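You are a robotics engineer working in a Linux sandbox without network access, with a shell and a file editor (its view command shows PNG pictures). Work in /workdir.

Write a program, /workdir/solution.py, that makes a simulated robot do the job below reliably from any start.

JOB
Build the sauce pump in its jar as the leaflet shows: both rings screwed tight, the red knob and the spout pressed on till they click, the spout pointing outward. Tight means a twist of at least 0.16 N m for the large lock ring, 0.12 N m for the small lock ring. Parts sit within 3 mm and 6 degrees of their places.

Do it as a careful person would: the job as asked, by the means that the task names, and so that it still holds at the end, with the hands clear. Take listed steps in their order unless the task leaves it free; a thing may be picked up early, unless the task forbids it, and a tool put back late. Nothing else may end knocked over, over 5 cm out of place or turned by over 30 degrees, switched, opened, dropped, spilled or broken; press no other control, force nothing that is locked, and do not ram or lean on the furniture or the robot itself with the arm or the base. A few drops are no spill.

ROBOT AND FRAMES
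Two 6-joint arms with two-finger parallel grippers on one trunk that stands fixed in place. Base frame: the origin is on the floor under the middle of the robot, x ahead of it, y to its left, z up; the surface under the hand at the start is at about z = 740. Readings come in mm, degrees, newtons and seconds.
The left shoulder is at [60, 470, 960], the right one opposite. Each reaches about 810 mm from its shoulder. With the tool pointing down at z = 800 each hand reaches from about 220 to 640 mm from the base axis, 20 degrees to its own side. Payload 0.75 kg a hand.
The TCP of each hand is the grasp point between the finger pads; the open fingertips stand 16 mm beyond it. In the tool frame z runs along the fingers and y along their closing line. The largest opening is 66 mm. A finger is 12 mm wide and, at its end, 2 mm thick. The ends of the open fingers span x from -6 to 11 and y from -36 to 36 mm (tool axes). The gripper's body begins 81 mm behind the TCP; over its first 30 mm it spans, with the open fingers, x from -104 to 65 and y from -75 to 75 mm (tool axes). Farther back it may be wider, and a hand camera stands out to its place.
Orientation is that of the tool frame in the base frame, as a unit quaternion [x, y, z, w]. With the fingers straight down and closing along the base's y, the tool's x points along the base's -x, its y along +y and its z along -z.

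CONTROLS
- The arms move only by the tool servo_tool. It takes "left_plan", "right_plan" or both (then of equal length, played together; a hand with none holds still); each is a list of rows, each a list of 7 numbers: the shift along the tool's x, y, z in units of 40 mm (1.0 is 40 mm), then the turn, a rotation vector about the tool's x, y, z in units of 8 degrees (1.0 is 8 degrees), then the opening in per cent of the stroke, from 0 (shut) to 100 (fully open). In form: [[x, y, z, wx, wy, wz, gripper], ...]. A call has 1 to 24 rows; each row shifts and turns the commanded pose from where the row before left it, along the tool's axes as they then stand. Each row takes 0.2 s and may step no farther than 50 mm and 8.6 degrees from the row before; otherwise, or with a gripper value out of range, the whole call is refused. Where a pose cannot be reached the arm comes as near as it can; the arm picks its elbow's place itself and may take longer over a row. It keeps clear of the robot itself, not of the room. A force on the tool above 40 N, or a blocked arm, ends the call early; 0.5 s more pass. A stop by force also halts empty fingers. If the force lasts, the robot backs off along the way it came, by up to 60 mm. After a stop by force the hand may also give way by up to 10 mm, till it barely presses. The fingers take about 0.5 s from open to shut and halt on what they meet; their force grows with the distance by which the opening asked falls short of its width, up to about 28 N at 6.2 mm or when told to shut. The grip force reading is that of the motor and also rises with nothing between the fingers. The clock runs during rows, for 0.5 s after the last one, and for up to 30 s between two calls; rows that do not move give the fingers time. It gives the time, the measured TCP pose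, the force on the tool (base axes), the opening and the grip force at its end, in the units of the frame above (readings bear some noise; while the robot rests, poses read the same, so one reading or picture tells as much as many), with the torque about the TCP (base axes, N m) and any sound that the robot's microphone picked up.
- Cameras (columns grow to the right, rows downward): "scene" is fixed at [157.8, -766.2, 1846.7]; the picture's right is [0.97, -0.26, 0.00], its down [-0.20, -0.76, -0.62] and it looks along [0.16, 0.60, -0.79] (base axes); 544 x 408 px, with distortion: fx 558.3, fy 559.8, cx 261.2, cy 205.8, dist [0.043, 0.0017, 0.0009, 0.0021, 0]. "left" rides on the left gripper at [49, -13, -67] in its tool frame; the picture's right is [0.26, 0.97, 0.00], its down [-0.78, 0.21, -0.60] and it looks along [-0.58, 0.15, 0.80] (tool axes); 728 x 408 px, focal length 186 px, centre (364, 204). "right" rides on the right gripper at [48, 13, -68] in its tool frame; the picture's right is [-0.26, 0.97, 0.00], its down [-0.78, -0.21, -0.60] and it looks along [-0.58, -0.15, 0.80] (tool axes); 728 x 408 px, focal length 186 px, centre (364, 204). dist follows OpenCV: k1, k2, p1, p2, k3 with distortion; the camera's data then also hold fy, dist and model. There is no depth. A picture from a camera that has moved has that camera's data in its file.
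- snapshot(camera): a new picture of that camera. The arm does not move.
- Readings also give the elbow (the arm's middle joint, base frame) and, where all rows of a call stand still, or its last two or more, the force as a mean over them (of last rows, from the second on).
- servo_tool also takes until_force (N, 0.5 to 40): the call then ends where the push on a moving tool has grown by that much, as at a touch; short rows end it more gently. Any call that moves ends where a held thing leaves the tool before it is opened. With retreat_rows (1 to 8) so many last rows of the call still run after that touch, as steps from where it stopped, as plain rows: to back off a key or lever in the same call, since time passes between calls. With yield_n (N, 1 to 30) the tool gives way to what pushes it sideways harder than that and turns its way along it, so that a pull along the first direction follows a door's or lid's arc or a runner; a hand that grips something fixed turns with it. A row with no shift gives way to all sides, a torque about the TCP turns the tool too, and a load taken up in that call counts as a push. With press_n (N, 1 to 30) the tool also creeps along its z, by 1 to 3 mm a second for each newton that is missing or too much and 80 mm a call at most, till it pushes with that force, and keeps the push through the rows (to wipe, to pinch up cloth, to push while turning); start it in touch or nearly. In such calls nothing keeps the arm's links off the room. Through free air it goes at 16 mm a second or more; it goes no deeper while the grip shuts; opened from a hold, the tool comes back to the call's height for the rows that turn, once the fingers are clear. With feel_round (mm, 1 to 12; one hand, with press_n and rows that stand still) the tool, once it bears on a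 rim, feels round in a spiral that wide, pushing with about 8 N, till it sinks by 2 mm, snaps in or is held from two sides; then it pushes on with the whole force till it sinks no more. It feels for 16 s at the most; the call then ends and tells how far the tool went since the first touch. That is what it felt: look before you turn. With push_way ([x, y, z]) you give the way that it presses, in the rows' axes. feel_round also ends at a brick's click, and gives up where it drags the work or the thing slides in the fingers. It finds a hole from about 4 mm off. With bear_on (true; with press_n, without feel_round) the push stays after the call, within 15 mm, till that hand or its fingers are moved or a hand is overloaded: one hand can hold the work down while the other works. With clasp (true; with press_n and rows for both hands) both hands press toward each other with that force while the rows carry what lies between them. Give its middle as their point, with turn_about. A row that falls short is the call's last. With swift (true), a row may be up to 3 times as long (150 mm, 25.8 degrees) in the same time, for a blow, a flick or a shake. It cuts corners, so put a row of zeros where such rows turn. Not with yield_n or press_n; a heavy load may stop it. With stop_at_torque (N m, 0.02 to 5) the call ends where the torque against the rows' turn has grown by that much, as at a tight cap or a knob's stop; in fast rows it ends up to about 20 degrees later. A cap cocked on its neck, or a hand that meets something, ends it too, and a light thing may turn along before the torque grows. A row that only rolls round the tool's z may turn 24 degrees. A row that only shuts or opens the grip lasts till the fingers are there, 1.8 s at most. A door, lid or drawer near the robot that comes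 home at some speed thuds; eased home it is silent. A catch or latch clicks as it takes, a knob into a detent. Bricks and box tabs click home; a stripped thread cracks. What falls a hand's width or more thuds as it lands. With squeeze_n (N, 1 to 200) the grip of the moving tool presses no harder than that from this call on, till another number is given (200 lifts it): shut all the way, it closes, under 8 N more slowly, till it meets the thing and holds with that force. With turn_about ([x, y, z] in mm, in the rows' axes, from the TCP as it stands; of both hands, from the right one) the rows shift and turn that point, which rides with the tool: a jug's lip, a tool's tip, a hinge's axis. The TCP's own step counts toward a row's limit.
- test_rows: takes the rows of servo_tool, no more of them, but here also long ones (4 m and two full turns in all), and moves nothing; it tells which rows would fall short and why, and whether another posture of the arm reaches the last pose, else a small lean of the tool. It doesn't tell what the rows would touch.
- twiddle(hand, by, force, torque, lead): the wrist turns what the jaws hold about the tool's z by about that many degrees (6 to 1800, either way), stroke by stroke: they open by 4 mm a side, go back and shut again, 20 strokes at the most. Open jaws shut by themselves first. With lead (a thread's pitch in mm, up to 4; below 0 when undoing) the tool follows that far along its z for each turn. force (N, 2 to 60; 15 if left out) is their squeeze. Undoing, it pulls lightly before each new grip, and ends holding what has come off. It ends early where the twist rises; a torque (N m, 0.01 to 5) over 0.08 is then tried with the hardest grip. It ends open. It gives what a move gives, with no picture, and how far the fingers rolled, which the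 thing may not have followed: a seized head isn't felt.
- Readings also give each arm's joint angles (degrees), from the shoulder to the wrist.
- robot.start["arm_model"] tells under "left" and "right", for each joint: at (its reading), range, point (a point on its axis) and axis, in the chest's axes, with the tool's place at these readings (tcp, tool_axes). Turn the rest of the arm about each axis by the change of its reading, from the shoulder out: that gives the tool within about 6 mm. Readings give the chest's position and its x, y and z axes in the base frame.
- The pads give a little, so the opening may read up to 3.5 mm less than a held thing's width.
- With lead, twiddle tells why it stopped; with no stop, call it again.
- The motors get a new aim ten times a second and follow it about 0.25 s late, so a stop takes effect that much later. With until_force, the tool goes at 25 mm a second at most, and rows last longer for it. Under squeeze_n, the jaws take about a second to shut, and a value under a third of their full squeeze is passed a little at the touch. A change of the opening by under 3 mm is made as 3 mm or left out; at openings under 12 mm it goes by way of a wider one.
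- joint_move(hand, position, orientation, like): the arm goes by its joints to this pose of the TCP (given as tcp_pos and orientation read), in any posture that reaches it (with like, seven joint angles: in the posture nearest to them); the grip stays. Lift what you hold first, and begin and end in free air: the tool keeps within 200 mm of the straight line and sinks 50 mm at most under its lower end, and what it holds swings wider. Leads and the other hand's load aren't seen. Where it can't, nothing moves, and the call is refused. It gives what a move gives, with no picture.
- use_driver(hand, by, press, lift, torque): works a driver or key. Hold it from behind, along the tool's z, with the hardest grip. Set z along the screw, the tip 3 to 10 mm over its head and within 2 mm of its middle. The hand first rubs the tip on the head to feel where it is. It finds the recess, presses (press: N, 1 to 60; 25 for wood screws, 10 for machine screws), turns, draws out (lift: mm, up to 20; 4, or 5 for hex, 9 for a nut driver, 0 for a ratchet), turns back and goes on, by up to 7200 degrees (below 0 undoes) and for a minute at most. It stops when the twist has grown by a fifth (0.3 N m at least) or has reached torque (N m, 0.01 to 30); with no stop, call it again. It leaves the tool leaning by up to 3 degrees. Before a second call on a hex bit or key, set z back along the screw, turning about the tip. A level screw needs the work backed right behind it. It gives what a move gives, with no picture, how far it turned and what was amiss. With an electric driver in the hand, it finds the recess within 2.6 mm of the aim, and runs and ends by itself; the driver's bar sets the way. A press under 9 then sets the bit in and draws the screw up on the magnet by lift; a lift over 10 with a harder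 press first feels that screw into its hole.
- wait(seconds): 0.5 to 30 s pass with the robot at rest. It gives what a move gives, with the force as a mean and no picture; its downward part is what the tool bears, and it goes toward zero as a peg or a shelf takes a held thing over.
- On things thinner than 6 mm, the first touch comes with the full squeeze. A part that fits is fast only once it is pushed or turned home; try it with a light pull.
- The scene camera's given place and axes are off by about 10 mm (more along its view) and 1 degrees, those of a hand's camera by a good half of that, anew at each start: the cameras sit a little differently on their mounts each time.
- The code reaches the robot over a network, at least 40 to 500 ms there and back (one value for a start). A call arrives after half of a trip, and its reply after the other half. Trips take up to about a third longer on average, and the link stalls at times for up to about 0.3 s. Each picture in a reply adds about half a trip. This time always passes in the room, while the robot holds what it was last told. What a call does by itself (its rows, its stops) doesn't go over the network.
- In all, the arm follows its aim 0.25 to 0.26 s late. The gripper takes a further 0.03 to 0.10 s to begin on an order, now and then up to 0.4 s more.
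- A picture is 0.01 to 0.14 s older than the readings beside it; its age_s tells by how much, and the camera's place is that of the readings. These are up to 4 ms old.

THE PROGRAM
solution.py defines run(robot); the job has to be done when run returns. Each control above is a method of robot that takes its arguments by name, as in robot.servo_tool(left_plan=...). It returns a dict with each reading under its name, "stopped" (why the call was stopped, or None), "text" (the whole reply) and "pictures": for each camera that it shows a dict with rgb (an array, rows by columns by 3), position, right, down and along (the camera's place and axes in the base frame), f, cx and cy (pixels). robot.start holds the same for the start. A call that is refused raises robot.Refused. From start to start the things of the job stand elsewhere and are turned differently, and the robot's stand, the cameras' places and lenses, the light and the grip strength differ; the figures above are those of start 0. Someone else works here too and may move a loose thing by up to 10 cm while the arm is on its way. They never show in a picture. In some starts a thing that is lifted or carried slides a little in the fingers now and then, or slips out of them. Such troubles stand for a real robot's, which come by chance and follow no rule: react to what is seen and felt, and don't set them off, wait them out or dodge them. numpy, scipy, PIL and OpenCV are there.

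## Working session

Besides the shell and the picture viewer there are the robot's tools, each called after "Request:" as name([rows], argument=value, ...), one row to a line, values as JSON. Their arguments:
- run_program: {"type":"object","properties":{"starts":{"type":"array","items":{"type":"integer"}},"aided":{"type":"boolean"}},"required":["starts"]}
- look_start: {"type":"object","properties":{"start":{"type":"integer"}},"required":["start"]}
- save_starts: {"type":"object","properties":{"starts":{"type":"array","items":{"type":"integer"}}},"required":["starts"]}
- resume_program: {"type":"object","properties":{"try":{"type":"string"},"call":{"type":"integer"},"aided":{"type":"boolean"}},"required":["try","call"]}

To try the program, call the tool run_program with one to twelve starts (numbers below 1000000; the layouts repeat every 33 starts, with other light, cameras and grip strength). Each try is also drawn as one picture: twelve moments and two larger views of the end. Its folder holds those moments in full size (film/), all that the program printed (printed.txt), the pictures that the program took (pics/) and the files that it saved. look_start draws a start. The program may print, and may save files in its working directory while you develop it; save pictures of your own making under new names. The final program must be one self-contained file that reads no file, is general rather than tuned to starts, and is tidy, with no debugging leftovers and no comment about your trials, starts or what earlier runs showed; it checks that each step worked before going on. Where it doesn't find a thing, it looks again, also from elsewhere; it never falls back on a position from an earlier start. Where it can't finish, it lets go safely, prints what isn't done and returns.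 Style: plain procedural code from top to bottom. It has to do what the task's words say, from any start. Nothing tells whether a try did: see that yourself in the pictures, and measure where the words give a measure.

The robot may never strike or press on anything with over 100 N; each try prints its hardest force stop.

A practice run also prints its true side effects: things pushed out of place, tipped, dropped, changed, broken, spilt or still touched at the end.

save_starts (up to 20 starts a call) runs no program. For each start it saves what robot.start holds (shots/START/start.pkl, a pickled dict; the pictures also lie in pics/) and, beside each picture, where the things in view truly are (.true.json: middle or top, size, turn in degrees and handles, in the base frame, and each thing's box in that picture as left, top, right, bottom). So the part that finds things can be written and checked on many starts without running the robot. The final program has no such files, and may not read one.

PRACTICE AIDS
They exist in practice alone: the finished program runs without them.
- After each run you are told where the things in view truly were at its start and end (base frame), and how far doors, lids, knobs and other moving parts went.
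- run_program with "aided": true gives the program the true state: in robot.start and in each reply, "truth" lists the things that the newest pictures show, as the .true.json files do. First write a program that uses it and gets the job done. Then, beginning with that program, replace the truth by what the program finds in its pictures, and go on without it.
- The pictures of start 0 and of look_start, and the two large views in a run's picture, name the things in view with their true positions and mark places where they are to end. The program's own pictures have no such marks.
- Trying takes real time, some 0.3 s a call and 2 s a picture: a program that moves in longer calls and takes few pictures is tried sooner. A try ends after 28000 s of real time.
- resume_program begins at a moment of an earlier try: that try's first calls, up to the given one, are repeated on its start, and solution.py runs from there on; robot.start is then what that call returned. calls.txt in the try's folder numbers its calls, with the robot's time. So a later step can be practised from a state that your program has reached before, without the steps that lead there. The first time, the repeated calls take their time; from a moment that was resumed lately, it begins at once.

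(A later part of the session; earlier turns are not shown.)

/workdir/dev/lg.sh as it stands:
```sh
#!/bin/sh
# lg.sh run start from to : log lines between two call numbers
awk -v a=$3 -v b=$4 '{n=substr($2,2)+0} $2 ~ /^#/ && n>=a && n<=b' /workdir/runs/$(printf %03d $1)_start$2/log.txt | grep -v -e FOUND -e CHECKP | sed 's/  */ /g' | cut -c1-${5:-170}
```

```bash
cd /workdir; sed -n 291,560p src/i_build.py; cat dev/e18.py dev/wrap.py
```

```text
def free_arc(hand, name, point, opening):
    """The hand upright over the point at the start of its widest free turn, and that turn in degrees."""
    points, start = obstacles(name, "body"), make_pose(point, pointing(0))
    start = start @ upright(0, 0, 0, np.radians(-160) - readings_for(hand, start)[5])
    best, run = (start, 0), 0
    for angle in range(0, 321, 10):
        pose = start @ upright(0, 0, 0, np.radians(angle))
        run = run + 10 if reach_margin(hand, shifted(pose, 30 * UP)) > 0 and room(hand, pose, opening, points) > -3 else 0
        best = max(best, (pose @ upright(0, 0, 0, np.radians(10 - run)), run - 10), key=lambda found: found[1])
    return best


def stroke(hand, name, arc, free):
    """Turns a ring by up to the arc, slowly beyond the free part of it, and rolls back open.

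    Returns how far it turned and whether it took the full twist.
    """
    before, middle = arms[hand]["joints"][5], true_pose(hand)[:3, 3]
    if abs(set_opening(hand, 0, squeeze_n=20) - GRIPS[name][1]) > 5:
        raise RuntimeError("the %s is not between the fingers" % name)
    rest = state["reply"][hand + "_moment"][2]  #dev
    stopped = any(roll(hand, angle, step, stop_at_torque=1.4 * TIGHT[name]) for angle, step in ((free, 16), (arc - free, 4)) if angle)
    log('   stroke %.0f' % np.degrees(arms[hand]["joints"][5] - before), stopped and 'stopped', 'moment', rest, state["reply"][hand + "_moment"], arms[hand]["force"], arms[hand]["width"]); say_truth(name, 'jar')  #dev
    tight = False
    if stopped:
        set_opening(hand, 0, squeeze_n=200)
    for _ in range(16 if stopped else 0):
        # Fingers that slip on a tight ring walk the hand off it.
        if tight or np.linalg.norm((true_pose(hand)[:3, 3] - middle)[:2]) > 4:
            break
        roll(hand, 1.5, 1)
        log('   more %.1f' % np.degrees(arms[hand]["joints"][5] - before), state["reply"][hand + "_moment"], true_pose(hand)[:3, 3] - middle)  #dev
        tight = state["reply"][hand + "_moment"][2] > 1.8 * TIGHT[name]
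    turned = np.degrees(arms[hand]["joints"][5] - before)
    set_opening(hand, GRIPS[name][1] + 10)
    if np.linalg.norm((true_pose(hand)[:3, 3] - middle)[:2]) > 2.5:
        back_off(hand, 28)
    roll(hand, -turned, 23)
    return turned, tight


def screw(name):
    """Turns a ring down stroke by stroke until it takes well over the twist that counts as tight."""
    opening, height, rise = {"large ring": (57, 142, 85), "small ring": (43, 133, 45)}[name]
    hand = nearest_hand(places[name][:3, 3])
    start, arc = free_arc(hand, name, station_of(name, height)[:3, 3], opening)
    TAG[0] = 'screw ' + name; log('SCREW', name, hand, arc)  #dev
    if arc < 40:
        raise RuntimeError("there is no room to turn the %s" % name)
    make_way(hand)
    arms[hand]["opening"] = opening
    go(hand, raised(hand, start, start[2, 3] + rise))
    move(hand, shifted(start, 35 * UP), stride=15)
    refit_pump([look(hand)], 2)
    start[:3, 3] = station_of(name, height)[:3, 3]
    total, stops, free = 0, 0, 980
    for _ in range(1300 // arc + 6):
        settle(hand, start, 0 * UP, 1.3, (20, 6) if true_pose(hand)[2, 3] > start[2, 3] + 15 else ())
        turned, tight = stroke(hand, name, arc, np.clip(free - total, 0, arc))
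        total, stops, free = total + turned, stops + 1 if tight else 0, free if turned > arc - 10 else 0
        # A stop that comes before the thread can have ended is tried once more.
        if stops >= (2 if total < 900 else 1):
            break
    back_off(hand, rise)
    places[name] = seat_of(name)
    log('   total %.0f' % total)  #dev
    down = seen_on_pump(name, two_views(hand)) and sits(name, 4.7)
    places[name] = seat_of(name)
    if not stops or not (down or total > 900):
        raise RuntimeError("the %s does not get tight" % name)


def take_on_pump(name, hold, poses):
    """Grips a part on the pump from above, so that it can be brought into each of the poses; returns the hand."""
    height, width, headings = hold
    points, ways = obstacles(name), []
    for hand in HANDS:
        for heading, lean in [(heading, lean) for heading in headings for lean in (0, 12, -12, 24, -24)]:
            grasp = grasp_at([0, 0, height], pointing(heading, lean))
            cost = max(pose_cost(hand, pose @ grasp, hover_rise(name, poses[0], grasp) - 8, width + 14, points) for pose in poses)
            unbroken = all(abs(np.diff([readings_for(hand, pose @ grasp)[5] for pose in poses])) < 1)
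            ways.append((cost + abs(lean) / 8 if unbroken else np.inf, hand, grasp))
    cost, hand, grasp = min(ways, key=lambda way: way[0])
    TAG[0] = 'press ' + name; log('PRESS', name, hand, cost, ps(poses[0] @ grasp))  #dev
    if cost == np.inf:
        state["leeway"] += 2
        raise RuntimeError("the %s cannot be taken from above" % name)
    make_way(hand)
    rise, arms[hand]["opening"] = hover_rise(name, poses[0], grasp) - 6, min(width + 27, STROKE)
    go(hand, shifted(places[name] @ grasp, rise * UP))
    views = [look(hand)]
    refit_pump(views, 2)
    refit(name, views, [1, 1, 1.5, 0.03, 0.03, 0.01 * (name == "spout")])
    settle(hand, places[name] @ grasp, within=0.8, heights=(0.65 * rise, 0.33 * rise, 5))
    grip(hand, name, grasp, width)
    refit_load(hand, look(hand))
    return hand


def leave_on_pump(hand, name):
    let_go(hand)
    places[name] = seat_of(name, yaw_on_pump(places[name]))
    seen_on_pump(name, two_views(hand))


def outward_turn():
    """The poses through which the spout turns in its tube till it points outward."""
    yaw = yaw_on_pump(places["spout"])
    return [station_of("spout", height_of("spout"), part) for part in np.linspace(yaw, 0, int(abs(yaw) / 0.25) + 2)]


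def turn_outward():
    """Turns the loose spout till it is seen to point outward; once it has clicked it turns no more."""
    for limit in (1.6, 2.2, 3, 4):
        if abs(yaw_on_pump(places["spout"])) < np.radians(limit):
            return
        hand = take_on_pump("spout", SPOUT_COLLAR, outward_turn())
        move(hand, *(tool_for(hand, pose) for pose in outward_turn()[1:]), stride=8, force=-2 * UP)
        leave_on_pump(hand, "spout")
    raise RuntimeError("the spout does not point outward")


def press_on(name):
    """Takes the loose spout or knob from above and presses it on."""
    if name not in state["clicked"]:
        if name == "spout":
            turn_outward()
        hand = take_on_pump(name, PRESSED[name], [station_of(name, height_of(name), yaw_on_pump(places[name]))])
        press_home(hand)
        leave_on_pump(hand, name)
    if name not in state["clicked"]:
        raise RuntimeError("the %s has not clicked" % name)


# ---------------------------------------------------------------- after a mishap

def put_aside(hand):
    """Sets the load down on a free spot: the right way up if that can be done, else as it hangs."""
    name, points = arms[hand]["load"], obstacles()
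    for lying in (bench_rests(name), [lowered(name, places[name][:3, :3])]):
        for poses in islice(free_spots(name, lying), 40):
            costs = [putting_cost(hand, name, tool_for(hand, pose), 4, arms[hand]["span"], points) for pose in poses]
            if min(costs) < np.inf:
                return set_down(hand, poses[np.argmin(costs)])
    raise RuntimeError("there is no place to set the %s down" % name)


def free_hands():
    """Sets down what the hands still hold, and draws them back."""
    for hand in HANDS:
        arm, name = arms[hand], arms[hand]["load"]
        if name and name not in built:
            set_opening(hand, 0)
            if in_fingers(hand):
                lift_clear(hand)
                refit_load(hand, look(hand))
                put_aside(hand)
            else:
                lose(name)
        arm["load"] = None
        if not arm["opening"]:
            set_opening(hand, arm["width"] + 11, rows=2)
        if room(hand, true_pose(hand), arm["width"], obstacles()) < 20 or true_pose(hand)[2, 3] < state["table"] + 150:
            back_off(hand, 70)


def find_jar_again():
    """Finds the jar where it was or near there; what is in it has gone along."""
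    jar, point, found = places["jar"], middle_of("jar"), []
    views = views_round(point, 260 if built else 165)
    for _, pose in [(0, jar), *locate("jar", scan_round(views, point))[:3]]:
        pose = upright(*pose[:2, 3], jar[2, 3], yaw_of(jar) + wrap(2 * (yaw_of(pose) - yaw_of(jar))) / 2)
        frame = pose @ inverse(jar) @ pump_frame()
        correction, share, _ = fit_edges(pump_shape("lid")[0], [frame] * len(views), views, [4, 4, 1, 0, 0, 0.05], list(places), 14)
        found.append((share, frame @ correction))
        log('   JAR AGAIN %.2f' % share, ps(frame @ correction))  #dev
    say_truth("jar")  #dev
    shift_pump(max(found, key=lambda item: item[0])[1] @ inverse(pump_frame()))
    state["pump shares"] = [0.22]


def find_again(name, last):
    """Finds a thing that has gone astray; a part that was last over its place may have dropped into it."""
    if "jar" in places and name == list(STEPS)[len(built)] and np.linalg.norm((seat_of(name) - last)[:2, 3]) < 50:
        places[name] = seat_of(name, yaw_on_pump(last))
        if (seen_inside(name) if name in ENCLOSED else seen_on_pump(name, views_round(middle_of(name), 165))) and sits(name, 12):
            return
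        del places[name]
    search(name, middle_of(name, last))


def persist(step, *arguments):
    """Does a step; after a mishap it frees the hands, finds what has gone astray and starts the step over."""
    for attempt in range(6):
        try:
            if attempt:
                free_hands()
            if attempt and "jar" in places:
                find_jar_again()
            for name, last in list(state["lost"].items()):
                find_again(name, last)
                del state["lost"][name]
            return step(*arguments)
        except (RuntimeError, state["robot"].Refused) as trouble:
            print(trouble)
            log('TROUBLE', trouble)  #dev
    raise RuntimeError("too many mishaps")


# ---------------------------------------------------------------- the job

def look_round(robot):
    """Calibrates the hand cameras and finds the parts, the mat and what else stands on it."""
    start_arms(robot)
    views = [view_of(hand, robot.start["pictures"][hand]) for hand in HANDS] + survey(FIRST_SURVEY)
    if calibrate(views) < 600:
        views += survey(FIRST_SURVEY[::-1])
        calibrate(views)
    views += survey(SECOND_SURVEY)
    guesses = find_parts(views)
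    state["table"] = np.median([pose[2, 3] for name, pose in places.items() if name != "spout"])
    if "spout" in places:
        bed_down("spout")
    find_clutter(views)
    state["lost"] = {name: pose for name, pose in guesses.items() if name != "drying block"}
    if state["lost"]:
        persist(find_clutter, views)
    state["open mat"] = cKDTree(state["free cells"])
    for name in places: log('FOUND', name, ps(places[name])); say_truth(name)  #dev
    checkpoint('survey')  #dev


def run(robot):
    to_do = list(STEPS)
    try:
        look_round(robot)
        for name in STEPS:
            persist(place, name)
            if name in TIGHT:
                persist(screw, name)
            if name in PRESSED:
                persist(press_on, name)
            to_do.remove(name)
            checkpoint(name)  #dev
    except Exception as trouble:
        log(_tb.format_exc())  #dev
        print("Stopped (%s). Not fitted: %s." % (trouble, ", ".join(to_do)))
        for _ in range(2):
            with suppress(Exception):
                free_hands()
    for hand in HANDS:
        with suppress(Exception):
            go(hand, home_pose(hand))
    if "spout" in state["clicked"] and abs(yaw_on_pump(places["spout"])) > np.radians(6):
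        print("The spout has clicked on askew: it does not point straight outward.")
    elif not to_do:
        print("The pump is built.")
import pickle as _pk, time as _time, traceback as _tb
np.set_printoptions(precision=2, suppress=True, linewidth=200)
def log(*a):
    with open('log.txt', 'a') as f: print('%6.1f #%d' % (state.get('reply', {}).get('clock', 0), _N[0]), *a, file=f)
_N = [0]; _T = {}; TAG = ['']
def _keep(r, name, kw):
    d = dict(r); d['tag'] = TAG[0]; d['call'] = (name, kw); d['n'] = _N[0]
    d['arms'] = {h: {k: v for k, v in arms[h].items() } for h in HANDS}; d['places'] = dict(places); d['built'] = list(built)
    with open('rec.pkl', 'ab') as f: _pk.dump(d, f)
    seen = set()
    for t in r.get('truth') or []:
        n = t['name'] + (' 2' if t['name'] in seen else ''); seen.add(t['name']); _T[n] = t
class _Proxy:
    def __init__(s, robot):
        s._r = robot; s.start = robot.start; s.Refused = robot.Refused; _keep(robot.start, 'start', {})
    def __getattr__(s, name):
        def call(**kw):
            r = getattr(s._r, name)(**kw); _N[0] += 1; _keep(r, name, kw)
            extra = [l for l in r['text'].split('\n') if l and not l.startswith(('stops so far', 'left_', 'right_', 'clock', 'chest', 'left joints', 'right joints'))]
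            if name != 'snapshot' and (extra or r['stopped']): log('   >>', name, r['stopped'], extra)
            return r
        return call
main = run
def run(robot):
    t = _time.time()
    try: main(_Proxy(robot))
    except Exception:
        log(_tb.format_exc()); print(_tb.format_exc().splitlines()[-1][:200])
    log('real time', round(_time.time() - t))
```

```bash
cd /workdir; for s in 200 203 175 182 184 176; do echo "== $s"; grep -E "TROUBLE|>>|INJ|total|real time" runs/053_start$s/log.txt | grep -v "torque" | cut -c1-190 | head -40; done
```

```text
== 200
 221.6 #119    >> servo_tool None ['heard: thud']
 253.0 #146 INJECTED SHIFT 14 [ 417.47 -278.48  741.76] yaw -1.3 tilt 0.0
 326.6 #189 TROUBLE the jar is not where it was
 445.5 #278 INJECTED SHIFT 25 [ 417.93 -278.82  741.43] yaw -1.0 tilt 0.0
 544.3 #329    >> servo_tool stopped in row 3 (right hand): the force on the tool passed its limit at 46 N (the readings are from after the stop); the commanded pose is now the measured one 
 545.5 #330    >> servo_tool None ['the right tool went since the first touch: [3.5, -13.1, -1.0]']
 578.6 #346 TROUBLE the right hand does not get to its place
 688.1 #411    >> servo_tool stopped in row 5 (right hand): the force on the tool passed its limit at 40 N (the readings are from after the stop); the commanded pose is now the measured one 
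 689.7 #412    >> servo_tool None ['the right tool went since the first touch: [-1.1, -4.8, 1.2]']
 856.7 #528 INJECTED SHIFT 25 [ 416.83 -281.27  742.21] yaw -1.1 tilt 0.0
 865.7 #532 TROUBLE the jar is not where it was
 951.3 #575    total 1095
1105.7 #671    total 1126
1107.2 #674 INJECTED SHIFT 25 [ 416.09 -279.4   742.5 ] yaw -2.2 tilt 0.0
1129.0 #687 TROUBLE the jar is not where it was
1303.7 #822    >> servo_tool None ['heard: snap']
1339.8 #853    >> servo_tool None ['heard: snap']
1347.7 #858 real time 1909
== 203
 277.9 #155    >> servo_tool None ['heard: thud']
 289.8 #161 INJECTED SHIFT 45 [318.27 -23.19 739.93] yaw 88.0 tilt 0.0
 309.1 #174 TROUBLE the jar is not where it was
 492.8 #313 INJECTED SHIFT 25 [318.92 -21.79 738.49] yaw 89.9 tilt 0.0
 515.5 #328 TROUBLE the jar is not where it was
 701.6 #451    total 1093
 740.7 #482 INJECTED SHIFT 45 [320.28 -19.68 743.15] yaw 89.6 tilt 0.0
 749.7 #486 TROUBLE the jar is not where it was
 840.2 #535    total 1081
 864.5 #551 TROUBLE the jar is not where it was
1026.7 #664 INJECTED SHIFT 25 [320.35 -21.09 742.38] yaw 89.6 tilt 0.0
1032.8 #666 TROUBLE the jar is not where it was
1078.4 #704    >> servo_tool None ['heard: snap']
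1085.1 #710 INJECTED SHIFT 25 [319.61 -19.97 742.39] yaw 89.1 tilt 0.0
1110.3 #724 TROUBLE the jar is not where it was
1178.9 #769    >> servo_tool None ['heard: snap']
1188.5 #774 real time 1627
== 175
 289.0 #158    >> servo_tool None ['heard: thud']
 300.5 #164 INJECTED SHIFT 14 [325.71   2.07 741.07] yaw 97.9 tilt 0.0
 320.4 #178 TROUBLE the jar is not where it was
 529.3 #328 TROUBLE the jar is not where it was
 542.0 #337 INJECTED SHIFT 25 [323.37   7.46 742.25] yaw 99.3 tilt 0.0
 578.1 #354 TROUBLE the jar is not where it was
 785.9 #486    >> servo_tool stopped in row 14 (left hand): the held thing left the tool; the commanded pose is now the measured one ['stopped in row 14 (left hand): the held thing left the 
 814.3 #505    total 1226
 859.5 #541 INJECTED SHIFT 14 [326.     4.85 743.15] yaw 96.9 tilt 0.0
 866.2 #544 TROUBLE the jar is not where it was
 976.2 #602    total 1096
1084.8 #681    >> servo_tool stopped in row 4 (right hand): it sank and bears again, or is held from two sides; the commanded pose is now the measured one ['the right tool went since the fir
1097.9 #688 INJECTED SHIFT 45 [326.97   2.23 744.19] yaw 97.2 tilt 0.0
1103.1 #690 TROUBLE the jar is not where it was
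1159.0 #732    >> servo_tool None ['heard: snap']
1165.7 #738 INJECTED SHIFT 25 [325.94   4.46 742.59] yaw 96.6 tilt 0.0
1186.6 #751 TROUBLE the jar is not where it was
1250.9 #796    >> servo_tool None ['heard: snap']
1260.6 #801 real time 1770
== 182
 248.8 #134    >> servo_tool None ['heard: thud']
 295.4 #165 INJECTED SHIFT 14 [306.75  96.23 739.47] yaw 27.3 tilt 0.0
 313.9 #179 TROUBLE the jar is not where it was
 407.0 #249 INJECTED SHIFT 14 [306.73  95.83 740.59] yaw 27.7 tilt 0.0
 427.3 #262 TROUBLE the jar is not where it was
 590.3 #375 INJECTED SHIFT 25 [303.85  92.62 743.72] yaw 29.2 tilt 0.0
 602.0 #380 TROUBLE the jar is not where it was
 690.6 #424    total 1092
 813.9 #501    total 1081
 815.5 #504 INJECTED SHIFT 25 [307.03  96.51 740.7 ] yaw 26.3 tilt 0.0
 846.3 #518 TROUBLE the jar is not where it was
1007.5 #630    >> servo_tool None ['heard: snap']
1048.4 #659    >> servo_tool None ['heard: snap']
1058.5 #664 real time 1550
== 184
 167.6 #80    >> servo_tool stopped in row 8 (left hand): the held thing left the tool; the commanded pose is now the measured one ['stopped in row 8 (left hand): the held thing left the too
 169.8 #80 TROUBLE stopped in row 8 (left hand): the held thing left the tool; the commanded pose is now the measured one
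 411.6 #225 INJECTED SHIFT 14 [318.92   9.64 741.1 ] yaw 93.6 tilt 0.0
 431.2 #238 TROUBLE the jar is not where it was
 524.8 #309 INJECTED SHIFT 25 [317.33  10.78 739.16] yaw 93.4 tilt 0.0
 579.8 #341 TROUBLE the jar is not where it was
 708.0 #422    >> servo_tool stopped in row 4 (left hand): the held thing left the tool; the commanded pose is now the measured one ['stopped in row 4 (left hand): the held thing left the to
 709.7 #422 TROUBLE stopped in row 4 (left hand): the held thing left the tool; the commanded pose is now the measured one
 842.2 #514 INJECTED SHIFT 45 [319.73  11.7  742.63] yaw 94.6 tilt 0.0
 852.7 #518 TROUBLE the jar is not where it was
 941.9 #563    total 1090
1063.1 #637    total 1089
1064.7 #640 INJECTED SHIFT 25 [318.82  11.81 742.38] yaw 93.3 tilt 0.0
1085.8 #652 TROUBLE the jar is not where it was
1266.8 #778    >> servo_tool None ['heard: snap']
1316.3 #811    >> servo_tool None ['heard: snap']
1326.4 #816 real time 1776
== 176
 271.2 #120    >> servo_tool stopped in row 5 (left hand): the held thing left the tool; the commanded pose is now the measured one ['stopped in row 5 (left hand): the held thing left the to
 274.7 #120 TROUBLE stopped in row 5 (left hand): the held thing left the tool; the commanded pose is now the measured one
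 398.9 #184    >> servo_tool None ['heard: thud']
 453.2 #214 INJECTED SHIFT 25 [319.46  58.65 738.21] yaw 90.4 tilt 0.0
 472.5 #226 TROUBLE the jar is not where it was
 576.3 #294 INJECTED SHIFT 14 [319.32  58.17 738.12] yaw 90.5 tilt 0.0
 617.4 #319    >> servo_tool None ['the left tool went since the first touch: [-10.3, -0.6, 2.5]']
 650.2 #335    >> servo_tool None ['the left tool went since the first touch: [-11.2, 0.8, 0.0]']
 661.7 #335 TROUBLE the lid does not go in
 871.4 #460 INJECTED SHIFT 25 [319.37  64.32 737.17] yaw 89.6 tilt 0.0
 882.9 #464 TROUBLE the jar is not where it was
 979.8 #506    total 1108
1140.8 #598    total 1074
1142.8 #601 INJECTED SHIFT 45 [319.31  58.76 739.61] yaw 87.8 tilt 0.0
1172.9 #615 TROUBLE the jar is not where it was
1370.7 #733    >> servo_tool None ['heard: snap']
1424.8 #766    >> servo_tool None ['heard: snap']
1436.0 #771 real time 1929
```

```bash
cd /workdir; cat dev/e24.py | head -50; cat dev/aid.py | head -60
```

```text
# practice only: the known place of the jar is falsified now and then, as if it had been moved
_rng = np.random.default_rng(start_number())
_when = {('screw', 'small ring'), ('take', 'bush'), ('take', 'small ball'), ('take_on_pump', 'spout'), ('take', 'knob')} if start_number() % 2 else {('screw', 'large ring'), ('take', 'lid'), ('take', 'first collar'), ('take', 'spring')}
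def _spoil(fname):
    real = globals()[fname]
    def spoiled(name, *more):
        if (fname, name) in _when:
            _when.discard((fname, name))
            a = _rng.uniform(0, 6.3); d = _rng.choice([14, 25, 45])
            motion = shifted(np.eye(4), [d * np.cos(a), d * np.sin(a), 0]) @ nudge(places['jar'], [0, 0, 0, 0, 0, _rng.uniform(-.2, .2)])
            log('INJECTED SHIFT', d, ps(places['jar'])); shift_pump(motion)
        return real(name, *more)
    globals()[fname] = spoiled
for _f in ('screw', 'take', 'take_on_pump'): _spoil(_f)
import os as _os
NAMES = {'pump jar': 'jar', 'pump body': 'body', 'large valve ball': 'large ball', 'small valve ball': 'small ball', 'pump spring': 'spring',
         'piston rod': 'rod', 'pump lid': 'lid', 'guide bush': 'bush', 'portion collar': 'first collar', 'portion collar 2': 'second collar',
         'large lock ring': 'large ring', 'small lock ring': 'small ring', 'plunger knob': 'knob', 'pump spout': 'spout'}
def truth_places(T):
    clutter = [np.zeros((0, 3))]
    for n, t in T.items():
        c = np.array(t['centre'], float); yaw = np.radians(t['yaw'])
        if n in NAMES:
            m = NAMES[n]
            places[m] = upright(c[0], c[1], 740, 0 if m in ROUND else yaw)
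            if m == 'spout':
                R = turn(2, yaw) @ turn(0, np.radians(t['tilt'])); places[m] = make_pose(c - R @ [31, 0, 33], R)
        elif max(t['size']) < 200:
            g = np.stack(np.meshgrid(*[np.linspace(-s / 2, s / 2, int(s / 8) + 2) for s in t['size']]), -1).reshape(-1, 3)
            clutter.append(apply(upright(*c, yaw), g))
    state['clutter'] = np.vstack(clutter)
def checkpoint(tag=''):
    d = ({k: v for k, v in state.items() if k != 'robot'}, arms, places, built)
    _pk.dump(d, open('ck_%d.pkl' % _N[0], 'wb')); log('CHECKPOINT', tag)
def restore(robot, path):
    s, a, p, b = _pk.load(open(path, 'rb')); state.update(s); state['robot'] = robot
    for h in HANDS: arms[h].update(a[h])
    places.update(p); built.extend(b); _N[0] = int(path.split('_')[-1][:-4])
def say_truth(*names):
    for n, m in NAMES.items():
        if m in names and n in _T: log('      truth', m, _T[n]['centre'], 'yaw', _T[n]['yaw'], 'tilt', _T[n]['tilt'])
def ps(pose): return '%s yaw %.1f tilt %.1f' % (pose[:3, 3], np.degrees(yaw_of(pose)), tilt_of(pose))
def start_number(): return int(_os.getcwd().split('start')[-1])
def cached_survey(robot):
    s = start_number()
    V, T, A = _pk.load(open('/workdir/tmp/sv_%d.pkl' % s, 'rb'))
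    p, _, state['clutter'], state['mat'], state['mat tone'] = _pk.load(open('/workdir/tmp/det_%d.pkl' % s, 'rb'))
    for h in HANDS: arms[h].update(A[h]); arms[h].update(_pk.load(open('/workdir/tmp/cmd.pkl', 'rb'))[s][h])
    places.update(p); state.update(robot=robot, view=V[0]); _T.update(T); _N[0] = 46
    state['table'] = np.median([places[n][2, 3] for n in ROUND])
    take_readings(robot.start if 'clock' in robot.start else robot.wait(seconds=0.5))
def truth_of(m):
    ts = [_T[n] for n in _T if NAMES.get(n) == m or 'collar' in m and 'collar' in n]
    return min(ts, key=lambda t: np.linalg.norm(t['centre'] - middle_of(m))) if ts else None
def say_truth(*names):
    for m in names:
        t = truth_of(m) if m in places else next((_T[n] for n in _T if NAMES.get(n) == m), None)
        if t: log('      truth', m, t['centre'], 'yaw', t['yaw'], 'tilt', t['tilt'])
def say_gate(name, hand, gate):
    t, b = truth_of(name), truth_of('body' if built else 'jar')
    if not (t and b): return log('   GATE', name, gate)
    B = upright(*b['centre'][:2], 756, np.radians(b['yaw']))
    if np.cos(yaw_of(B) - yaw_of(pump_frame())) < 0: B = B @ upright(0, 0, 0, np.pi)
    m = apply(inverse(pump_frame()) @ places[name], (31, 0, 33) if name == 'spout' else SHAPES[name]['middle'])
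    e = np.array(t['centre']) - apply(B, m); y = unit(true_pose(hand)[:3, 1] * [1, 1, 0])
    log('   GATE', name, gate, 'err', np.array([e @ np.cross(y, UP), e @ y, e[2]]), 'tilt', t['tilt'], 'lean %.0f' % (lean_of(true_pose(hand)) * -np.sign(true_pose(hand)[2, 0])))
```

```bash
cd /workdir; dev/lg.sh 053 175 470 506 170 | grep -v truth | head -60; echo; dev/lg.sh 053 175 318 336 170 | head -40
```

```text
awk: fatal: cannot open file `/workdir/runs/043_start175/log.txt' for reading: No such file or directory
awk: fatal: cannot open file `/workdir/runs/043_start175/log.txt' for reading: No such file or directory
```

```bash
cd /workdir; dev/lg.sh 053 203 520 562 170 | head -70
```

```text
awk: fatal: cannot open file `/workdir/runs/043_start203/log.txt' for reading: No such file or directory
```

```bash
cd /workdir; dev/lg.sh 53 175 470 506 170 | grep -v truth | head -60; echo; dev/lg.sh 53 175 318 336 170 | head -40
```

```text
 756.0 #475 settled 0 [ 0.35 -0.15 -0.11]
 761.9 #477 stroke 320 False moment -0.04 [-0.09, -0.14, -0.01] [-1.8 1.6 0.7] 46.6
 768.5 #481 settled 1 [-0.04 0.65 -0.48]
 785.9 #486 >> servo_tool stopped in row 14 (left hand): the held thing left the tool; the commanded pose is now the measured one ['stopped in row 14 (left hand): the hel
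 790.1 #486 stroke 265 stopped moment -0.01 [-0.08, -0.11, -0.02] [0.6 3.3 0.2] 0.0
 802.2 #495 settled 1 [-0.06 -0.45 -0.71]
 803.7 #497 >> servo_tool stopped in row 3 (left hand): the torque grew by the amount asked; the commanded pose is now the measured one ['stopped in row 3 (left hand): th
 804.8 #497 stroke 2 stopped moment 0.02 [-0.07, 0.05, -0.03] [-1.5 1.5 -0.6] 46.3
 807.2 #499 more 2.3 [-0.08, -0.1, 0.12] [1.22 0.79 0.3 ]
 808.2 #500 more 2.8 [-0.07, -0.04, 0.22] [1.63 0.89 0.3 ]
 809.3 #501 more 2.8 [0.07, 0.01, 0.49] [1.73 0.99 0.3 ]
 814.3 #505 total 1226

 516.9 #320 settled 0 [-0.11 -0.12 -1.04]
 516.9 #320 GATE lid 97 err [-0.69 1.29 0.04] tilt 1 lean 41
 518.2 #321 past gate 91.7 [ 0.8 -1.4 1.2]
 524.0 #323 worked 89.3 [-3.2 2.2 4.2]
 524.0 #323 truth lid [324.0, 9.0, 857.0] yaw -82.0 tilt 0
 529.3 #328 pump [325.53 3.08 753.8 ] yaw -81.7 tilt 0.0 moved [ 0.01 -1.18 -3.37] share 0.27 n 170
 529.3 #328 TROUBLE the jar is not where it was
```

```bash
cd /workdir; dev/lg.sh 53 203 520 562 170 | head -70
```

```text
 822.6 #521 stroke 268 False moment 0.01 [-0.1, 0.16, 0.2] [1.6 1.7 0.3] 32.2
 822.6 #521 truth small ring [318.0, -51.0, 878.0] yaw -135.0 tilt 1
 822.6 #521 truth jar [319.0, -16.0, 796.0] yaw -89.0 tilt 0
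 829.1 #525 settled 1 [-0.33 -0.52 -0.83]
 830.3 #527 >> servo_tool stopped in row 3 (right hand): the torque grew by the amount asked; the commanded pose is now the measured one ['stopped in row 3 (right hand): 
 831.6 #527 stroke 3 stopped moment -0.01 [-0.22, -0.01, -0.11] [1.3 1.6 0.5] 32.2
 831.6 #527 truth small ring [319.0, -53.0, 876.0] yaw -138.0 tilt 0
 831.6 #527 truth jar [319.0, -16.0, 796.0] yaw -89.0 tilt 0
 833.5 #529 more 3.3 [0.17, -0.12, 0.03] [ 0.09 -0.41 -0. ]
 834.5 #530 more 4.3 [0.21, -0.09, 0.18] [-0.01 -0.3 -0. ]
 835.6 #531 more 5.2 [0.23, -0.12, 0.23] [-0.1 -0.31 0. ]
 840.2 #535 total 1081
 841.7 #538 pump [328.84 -21.83 757.81] yaw -105.5 tilt 0.0 moved [ 1.5 -0.11 1.51] share 0.21 n 622
 841.7 #538 pump [328.86 -21.87 757.95] yaw -105.5 tilt 0.0 moved [0.03 0.02 0.14] share 0.32 n 354
 841.7 #538 refit small ring [319.01 -56.85 870.17] yaw -105.5 tilt 0.2 moved [ 0.04 -0.14 0.21] share 0.64 n 117
 841.7 #538 SEAT small ring 0.2 tilt 0.2 share 0.64 yaw 0.0
 841.7 #538 truth small ring [318.0, -53.0, 876.0] yaw -140.0 tilt 0
 841.7 #538 truth jar [319.0, -16.0, 796.0] yaw -89.0 tilt 0
 841.7 #538 truth body [319.0, -17.0, 822.0] yaw -91.0 tilt 0
 841.7 #538 PICK first collar right cost 6.9 [ 503.23 -305.43 759.17] yaw 165.0 tilt 168.0 [0. 0. 0.]
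 852.2 #541 refit first collar [ 503.48 -304.87 740.79] yaw -0.0 tilt 0.0 moved [-0.07 0.64 0.29] share 0.73 n 87
 852.2 #541 sighted first collar share 0.73 colour 0.60
 852.2 #541 truth first collar [506.0, -300.0, 745.0] yaw -42.0 tilt 0
 853.5 #543 refit first collar [ 503.37 -304.9 740.8 ] yaw -0.0 tilt 0.0 moved [-0.1 -0.03 0.01] share 0.73 n 90
 853.5 #543 sighted first collar share 0.73 colour 0.56
 853.5 #543 truth first collar [506.0, -300.0, 745.0] yaw -42.0 tilt 0
 857.0 #546 settled 0 [0.75 0.04 0.47]
 858.0 #547 width 22.6 33.0
 859.5 #549 in hand first collar [ 0.43 0.18 -0.23] [ 0.05 1.03 -0.03] share 0.45 n 88
 864.5 #551 in hand first collar [ 0.05 -0.01 -0.28] [ 0.03 0.79 -0. ] share 0.44 n 88
 864.5 #551 pump [327.72 -15.92 756.31] yaw -105.5 tilt 0.0 moved [-5.43 -2.69 0.01] share 0.11 n 151
 864.5 #551 TROUBLE the jar is not where it was
 867.1 #554 in hand first collar [ 0.05 -0.01 -0.05] [ 0.04 0.23 -0. ] share 0.42 n 88
 867.1 #554 PARK first collar [ 435. -210. 740.3] yaw 120.0 tilt 0.0
 871.9 #556 in hand first collar [0.1 0.02 0.73] [-0. 0.22 -0. ] share 0.38 n 87
 875.7 #559 set [ 436.54 -209.11 741.71] yaw 120.2 tilt 0.5 [-2.5 -0.8 6.2]
 878.6 #562 refit first collar [ 436.48 -208.15 740.49] yaw 120.0 tilt 0.0 moved [ 0.85 -1.12 0.19] share 0.69 n 83
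 878.6 #562 sighted first collar share 0.69 colour 0.62
 878.6 #562 truth first collar [437.0, -203.0, 745.0] yaw 78.0 tilt 0
```

```bash
cd /workdir; dev/lg.sh 53 203 480 512 170 | head -50; grep -h "JAR AGAIN" -A0 runs/053_start203/log.txt | cut -c1-120
```

```text
 740.7 #482 pump [320.34 -20.94 757.57] yaw -90.6 tilt 0.0 moved [0.63 0.28 1.27] share 0.39 n 396
 740.7 #482 pump [320.54 -21. 757.96] yaw -90.7 tilt 0.0 moved [0.06 0.2 0.38] share 0.37 n 157
 740.7 #482 refit small ring [319.88 -56.61 875.21] yaw 29.3 tilt 0.5 moved [ 0.13 0.72 -0.75] share 0.50 n 184
 740.7 #482 SEAT small ring -0.7 tilt 0.5 share 0.50 yaw 120.0
 740.7 #482 truth small ring [319.0, -52.0, 882.0] yaw -142.0 tilt 0
 740.7 #482 truth jar [319.0, -16.0, 796.0] yaw -89.0 tilt 0
 740.7 #482 truth body [319.0, -16.0, 822.0] yaw -90.0 tilt 0
 740.7 #482 INJECTED SHIFT 45 [320.28 -19.68 743.15] yaw 89.6 tilt 0.0
 740.7 #482 SCREW small ring right 260
 749.7 #486 pump [352.63 -54.02 756.11] yaw -89.7 tilt 0.0 moved [-0.94 2.45 -0.2 ] share 0.10 n 333
 749.7 #486 TROUBLE the jar is not where it was
 765.7 #495 JAR AGAIN 0.09 [342.02 -56.06 758.01] yaw -91.2 tilt 0.0
 765.7 #495 JAR AGAIN 0.09 [343.84 36.03 757.98] yaw -89.9 tilt 0.0
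 765.7 #495 JAR AGAIN 0.14 [327.59 -25.24 757.95] yaw -101.6 tilt 0.0
 765.7 #495 JAR AGAIN 0.18 [328.41 -21.14 757.74] yaw -104.3 tilt 0.0
 765.7 #495 truth jar [319.0, -16.0, 796.0] yaw -89.0 tilt 0
 765.7 #495 SCREW small ring right 270
 774.2 #498 pump [329.27 -20.44 758.11] yaw -104.4 tilt 0.0 moved [-0.9 0.66 1.81] share 0.18 n 328
 774.2 #498 pump [329.33 -20.41 758.36] yaw -104.4 tilt 0.0 moved [-0.04 0.05 0.25] share 0.27 n 197
 778.1 #501 settled 0 [-0.43 -0.11 0.16]
 783.9 #503 stroke 269 False moment 0.01 [-0.1, 0.14, 0.01] [-0.3 0.8 3.5] 32.2
 783.9 #503 truth small ring [319.0, -53.0, 880.0] yaw -50.0 tilt 0
 783.9 #503 truth jar [319.0, -16.0, 796.0] yaw -89.0 tilt 0
 789.0 #506 settled 0 [0.29 0.16 0.87]
 794.7 #508 stroke 269 False moment 0.03 [-0.02, 0.0, 0.05] [-1.3 0.7 -1.5] 32.2
 794.7 #508 truth small ring [320.0, -52.0, 880.0] yaw 43.0 tilt 0
 794.7 #508 truth jar [319.0, -16.0, 796.0] yaw -89.0 tilt 0
 799.9 #511 settled 0 [ 0.27 0.08 -0.34]
 335.4 #194    JAR AGAIN 0.09 [330.88 -71.27 754.71] yaw -98.5 tilt 0.0
 335.4 #194    JAR AGAIN 0.42 [318.97 -23.18 755.76] yaw -91.3 tilt 0.0
 335.4 #194    JAR AGAIN 0.16 [336.59 -22.9  754.97] yaw -118.2 tilt 0.0
 335.4 #194    JAR AGAIN 0.13 [336.43 -42.62 754.87] yaw -108.3 tilt 0.0
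--
 542.6 #348    JAR AGAIN 0.23 [320.94  -1.48 754.34] yaw -90.5 tilt 0.0
 542.6 #348    JAR AGAIN 0.38 [320.86 -23.07 754.4 ] yaw -90.3 tilt 0.0
 542.6 #348    JAR AGAIN 0.11 [338.13 -25.1  753.47] yaw -114.0 tilt 0.0
 542.6 #348    JAR AGAIN 0.11 [292.88 -31.9  753.68] yaw -50.8 tilt 0.0
--
 765.7 #495    JAR AGAIN 0.09 [342.02 -56.06 758.01] yaw -91.2 tilt 0.0
 765.7 #495    JAR AGAIN 0.09 [343.84  36.03 757.98] yaw -89.9 tilt 0.0
 765.7 #495    JAR AGAIN 0.14 [327.59 -25.24 757.95] yaw -101.6 tilt 0.0
 765.7 #495    JAR AGAIN 0.18 [328.41 -21.14 757.74] yaw -104.3 tilt 0.0
--
 891.9 #571    JAR AGAIN 0.18 [328.87 -22.2  757.38] yaw -106.2 tilt 0.0
 891.9 #571    JAR AGAIN 0.40 [319.59 -21.34 757.25] yaw -91.0 tilt 0.0
 891.9 #571    JAR AGAIN 0.14 [329.7  -19.88 757.48] yaw -110.9 tilt 0.0
 891.9 #571    JAR AGAIN 0.19 [300.52 -14.98 758.09] yaw -130.1 tilt 0.0
--
1044.8 #675    JAR AGAIN 0.20 [319.48 -43.23 756.35] yaw -90.2 tilt 0.0
1044.8 #675    JAR AGAIN 0.37 [319.37 -21.24 757.03] yaw -90.8 tilt 0.0
1044.8 #675    JAR AGAIN 0.11 [344.42 -21.04 757.48] yaw -115.2 tilt 0.0
1044.8 #675    JAR AGAIN 0.13 [326.39  41.74 756.55] yaw -105.3 tilt 0.0
--
1144.1 #745    JAR AGAIN 0.16 [319.58  -1.78 756.21] yaw -90.3 tilt 0.0
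1144.1 #745    JAR AGAIN 0.29 [319.74 -22.   756.29] yaw -90.7 tilt 0.0
1144.1 #745    JAR AGAIN 0.12 [302.   -30.36 757.15] yaw -107.9 tilt 0.0
1144.1 #745    JAR AGAIN 0.09 [349.63 -38.96 757.48] yaw -126.5 tilt 0.0
```

```bash
cd /workdir; dev/lg.sh 53 175 455 500 200 | head -60
```

```text
 722.5 #457 pump [325.37 7.3 756.35] yaw -82.6 tilt 0.0 moved [-0.83 0.73 -0.82] share 0.36 n 241
 722.5 #457 pump [325.21 7.3 756.32] yaw -82.4 tilt 0.0 moved [-0.02 -0.16 -0.03] share 0.32 n 152
 726.4 #460 settled 0 [-0.43 0.66 0.44]
 732.4 #462 stroke 319 False moment 0.03 [-0.02, 0.0, 0.08] [ 0.6 -1.1 6.6] 46.1
 732.4 #462 truth large ring [319.0, 40.0, 887.0] yaw 160.0 tilt 0
 732.4 #462 truth jar [324.0, 9.0, 796.0] yaw -81.0 tilt 0
 740.9 #467 settled 2 [-0.17 -0.85 -0.78]
 746.7 #469 stroke 319 False moment 0.04 [-0.15, -0.06, 0.09] [ 1.7 -3.4 0.8] 47.5
 746.7 #469 truth large ring [318.0, 40.0, 885.0] yaw -160.0 tilt 0
 746.7 #469 truth jar [324.0, 9.0, 796.0] yaw -81.0 tilt 0
 756.0 #475 settled 0 [ 0.35 -0.15 -0.11]
 761.9 #477 stroke 320 False moment -0.04 [-0.09, -0.14, -0.01] [-1.8 1.6 0.7] 46.6
 761.9 #477 truth large ring [319.0, 40.0, 883.0] yaw -118.0 tilt 0
 761.9 #477 truth jar [324.0, 9.0, 796.0] yaw -81.0 tilt 0
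 768.5 #481 settled 1 [-0.04 0.65 -0.48]
 785.9 #486 >> servo_tool stopped in row 14 (left hand): the held thing left the tool; the commanded pose is now the measured one ['stopped in row 14 (left hand): the held thing left the tool; the com
 790.1 #486 stroke 265 stopped moment -0.01 [-0.08, -0.11, -0.02] [0.6 3.3 0.2] 0.0
 790.1 #486 truth large ring [321.0, 38.0, 882.0] yaw 119.0 tilt 0
 790.1 #486 truth jar [325.0, 8.0, 796.0] yaw -82.0 tilt 0
 802.2 #495 settled 1 [-0.06 -0.45 -0.71]
 803.7 #497 >> servo_tool stopped in row 3 (left hand): the torque grew by the amount asked; the commanded pose is now the measured one ['stopped in row 3 (left hand): the torque grew by the amount as
 804.8 #497 stroke 2 stopped moment 0.02 [-0.07, 0.05, -0.03] [-1.5 1.5 -0.6] 46.3
 804.8 #497 truth large ring [321.0, 38.0, 882.0] yaw 118.0 tilt 0
 804.8 #497 truth jar [325.0, 8.0, 796.0] yaw -82.0 tilt 0
 807.2 #499 more 2.3 [-0.08, -0.1, 0.12] [1.22 0.79 0.3 ]
 808.2 #500 more 2.8 [-0.07, -0.04, 0.22] [1.63 0.89 0.3 ]
```

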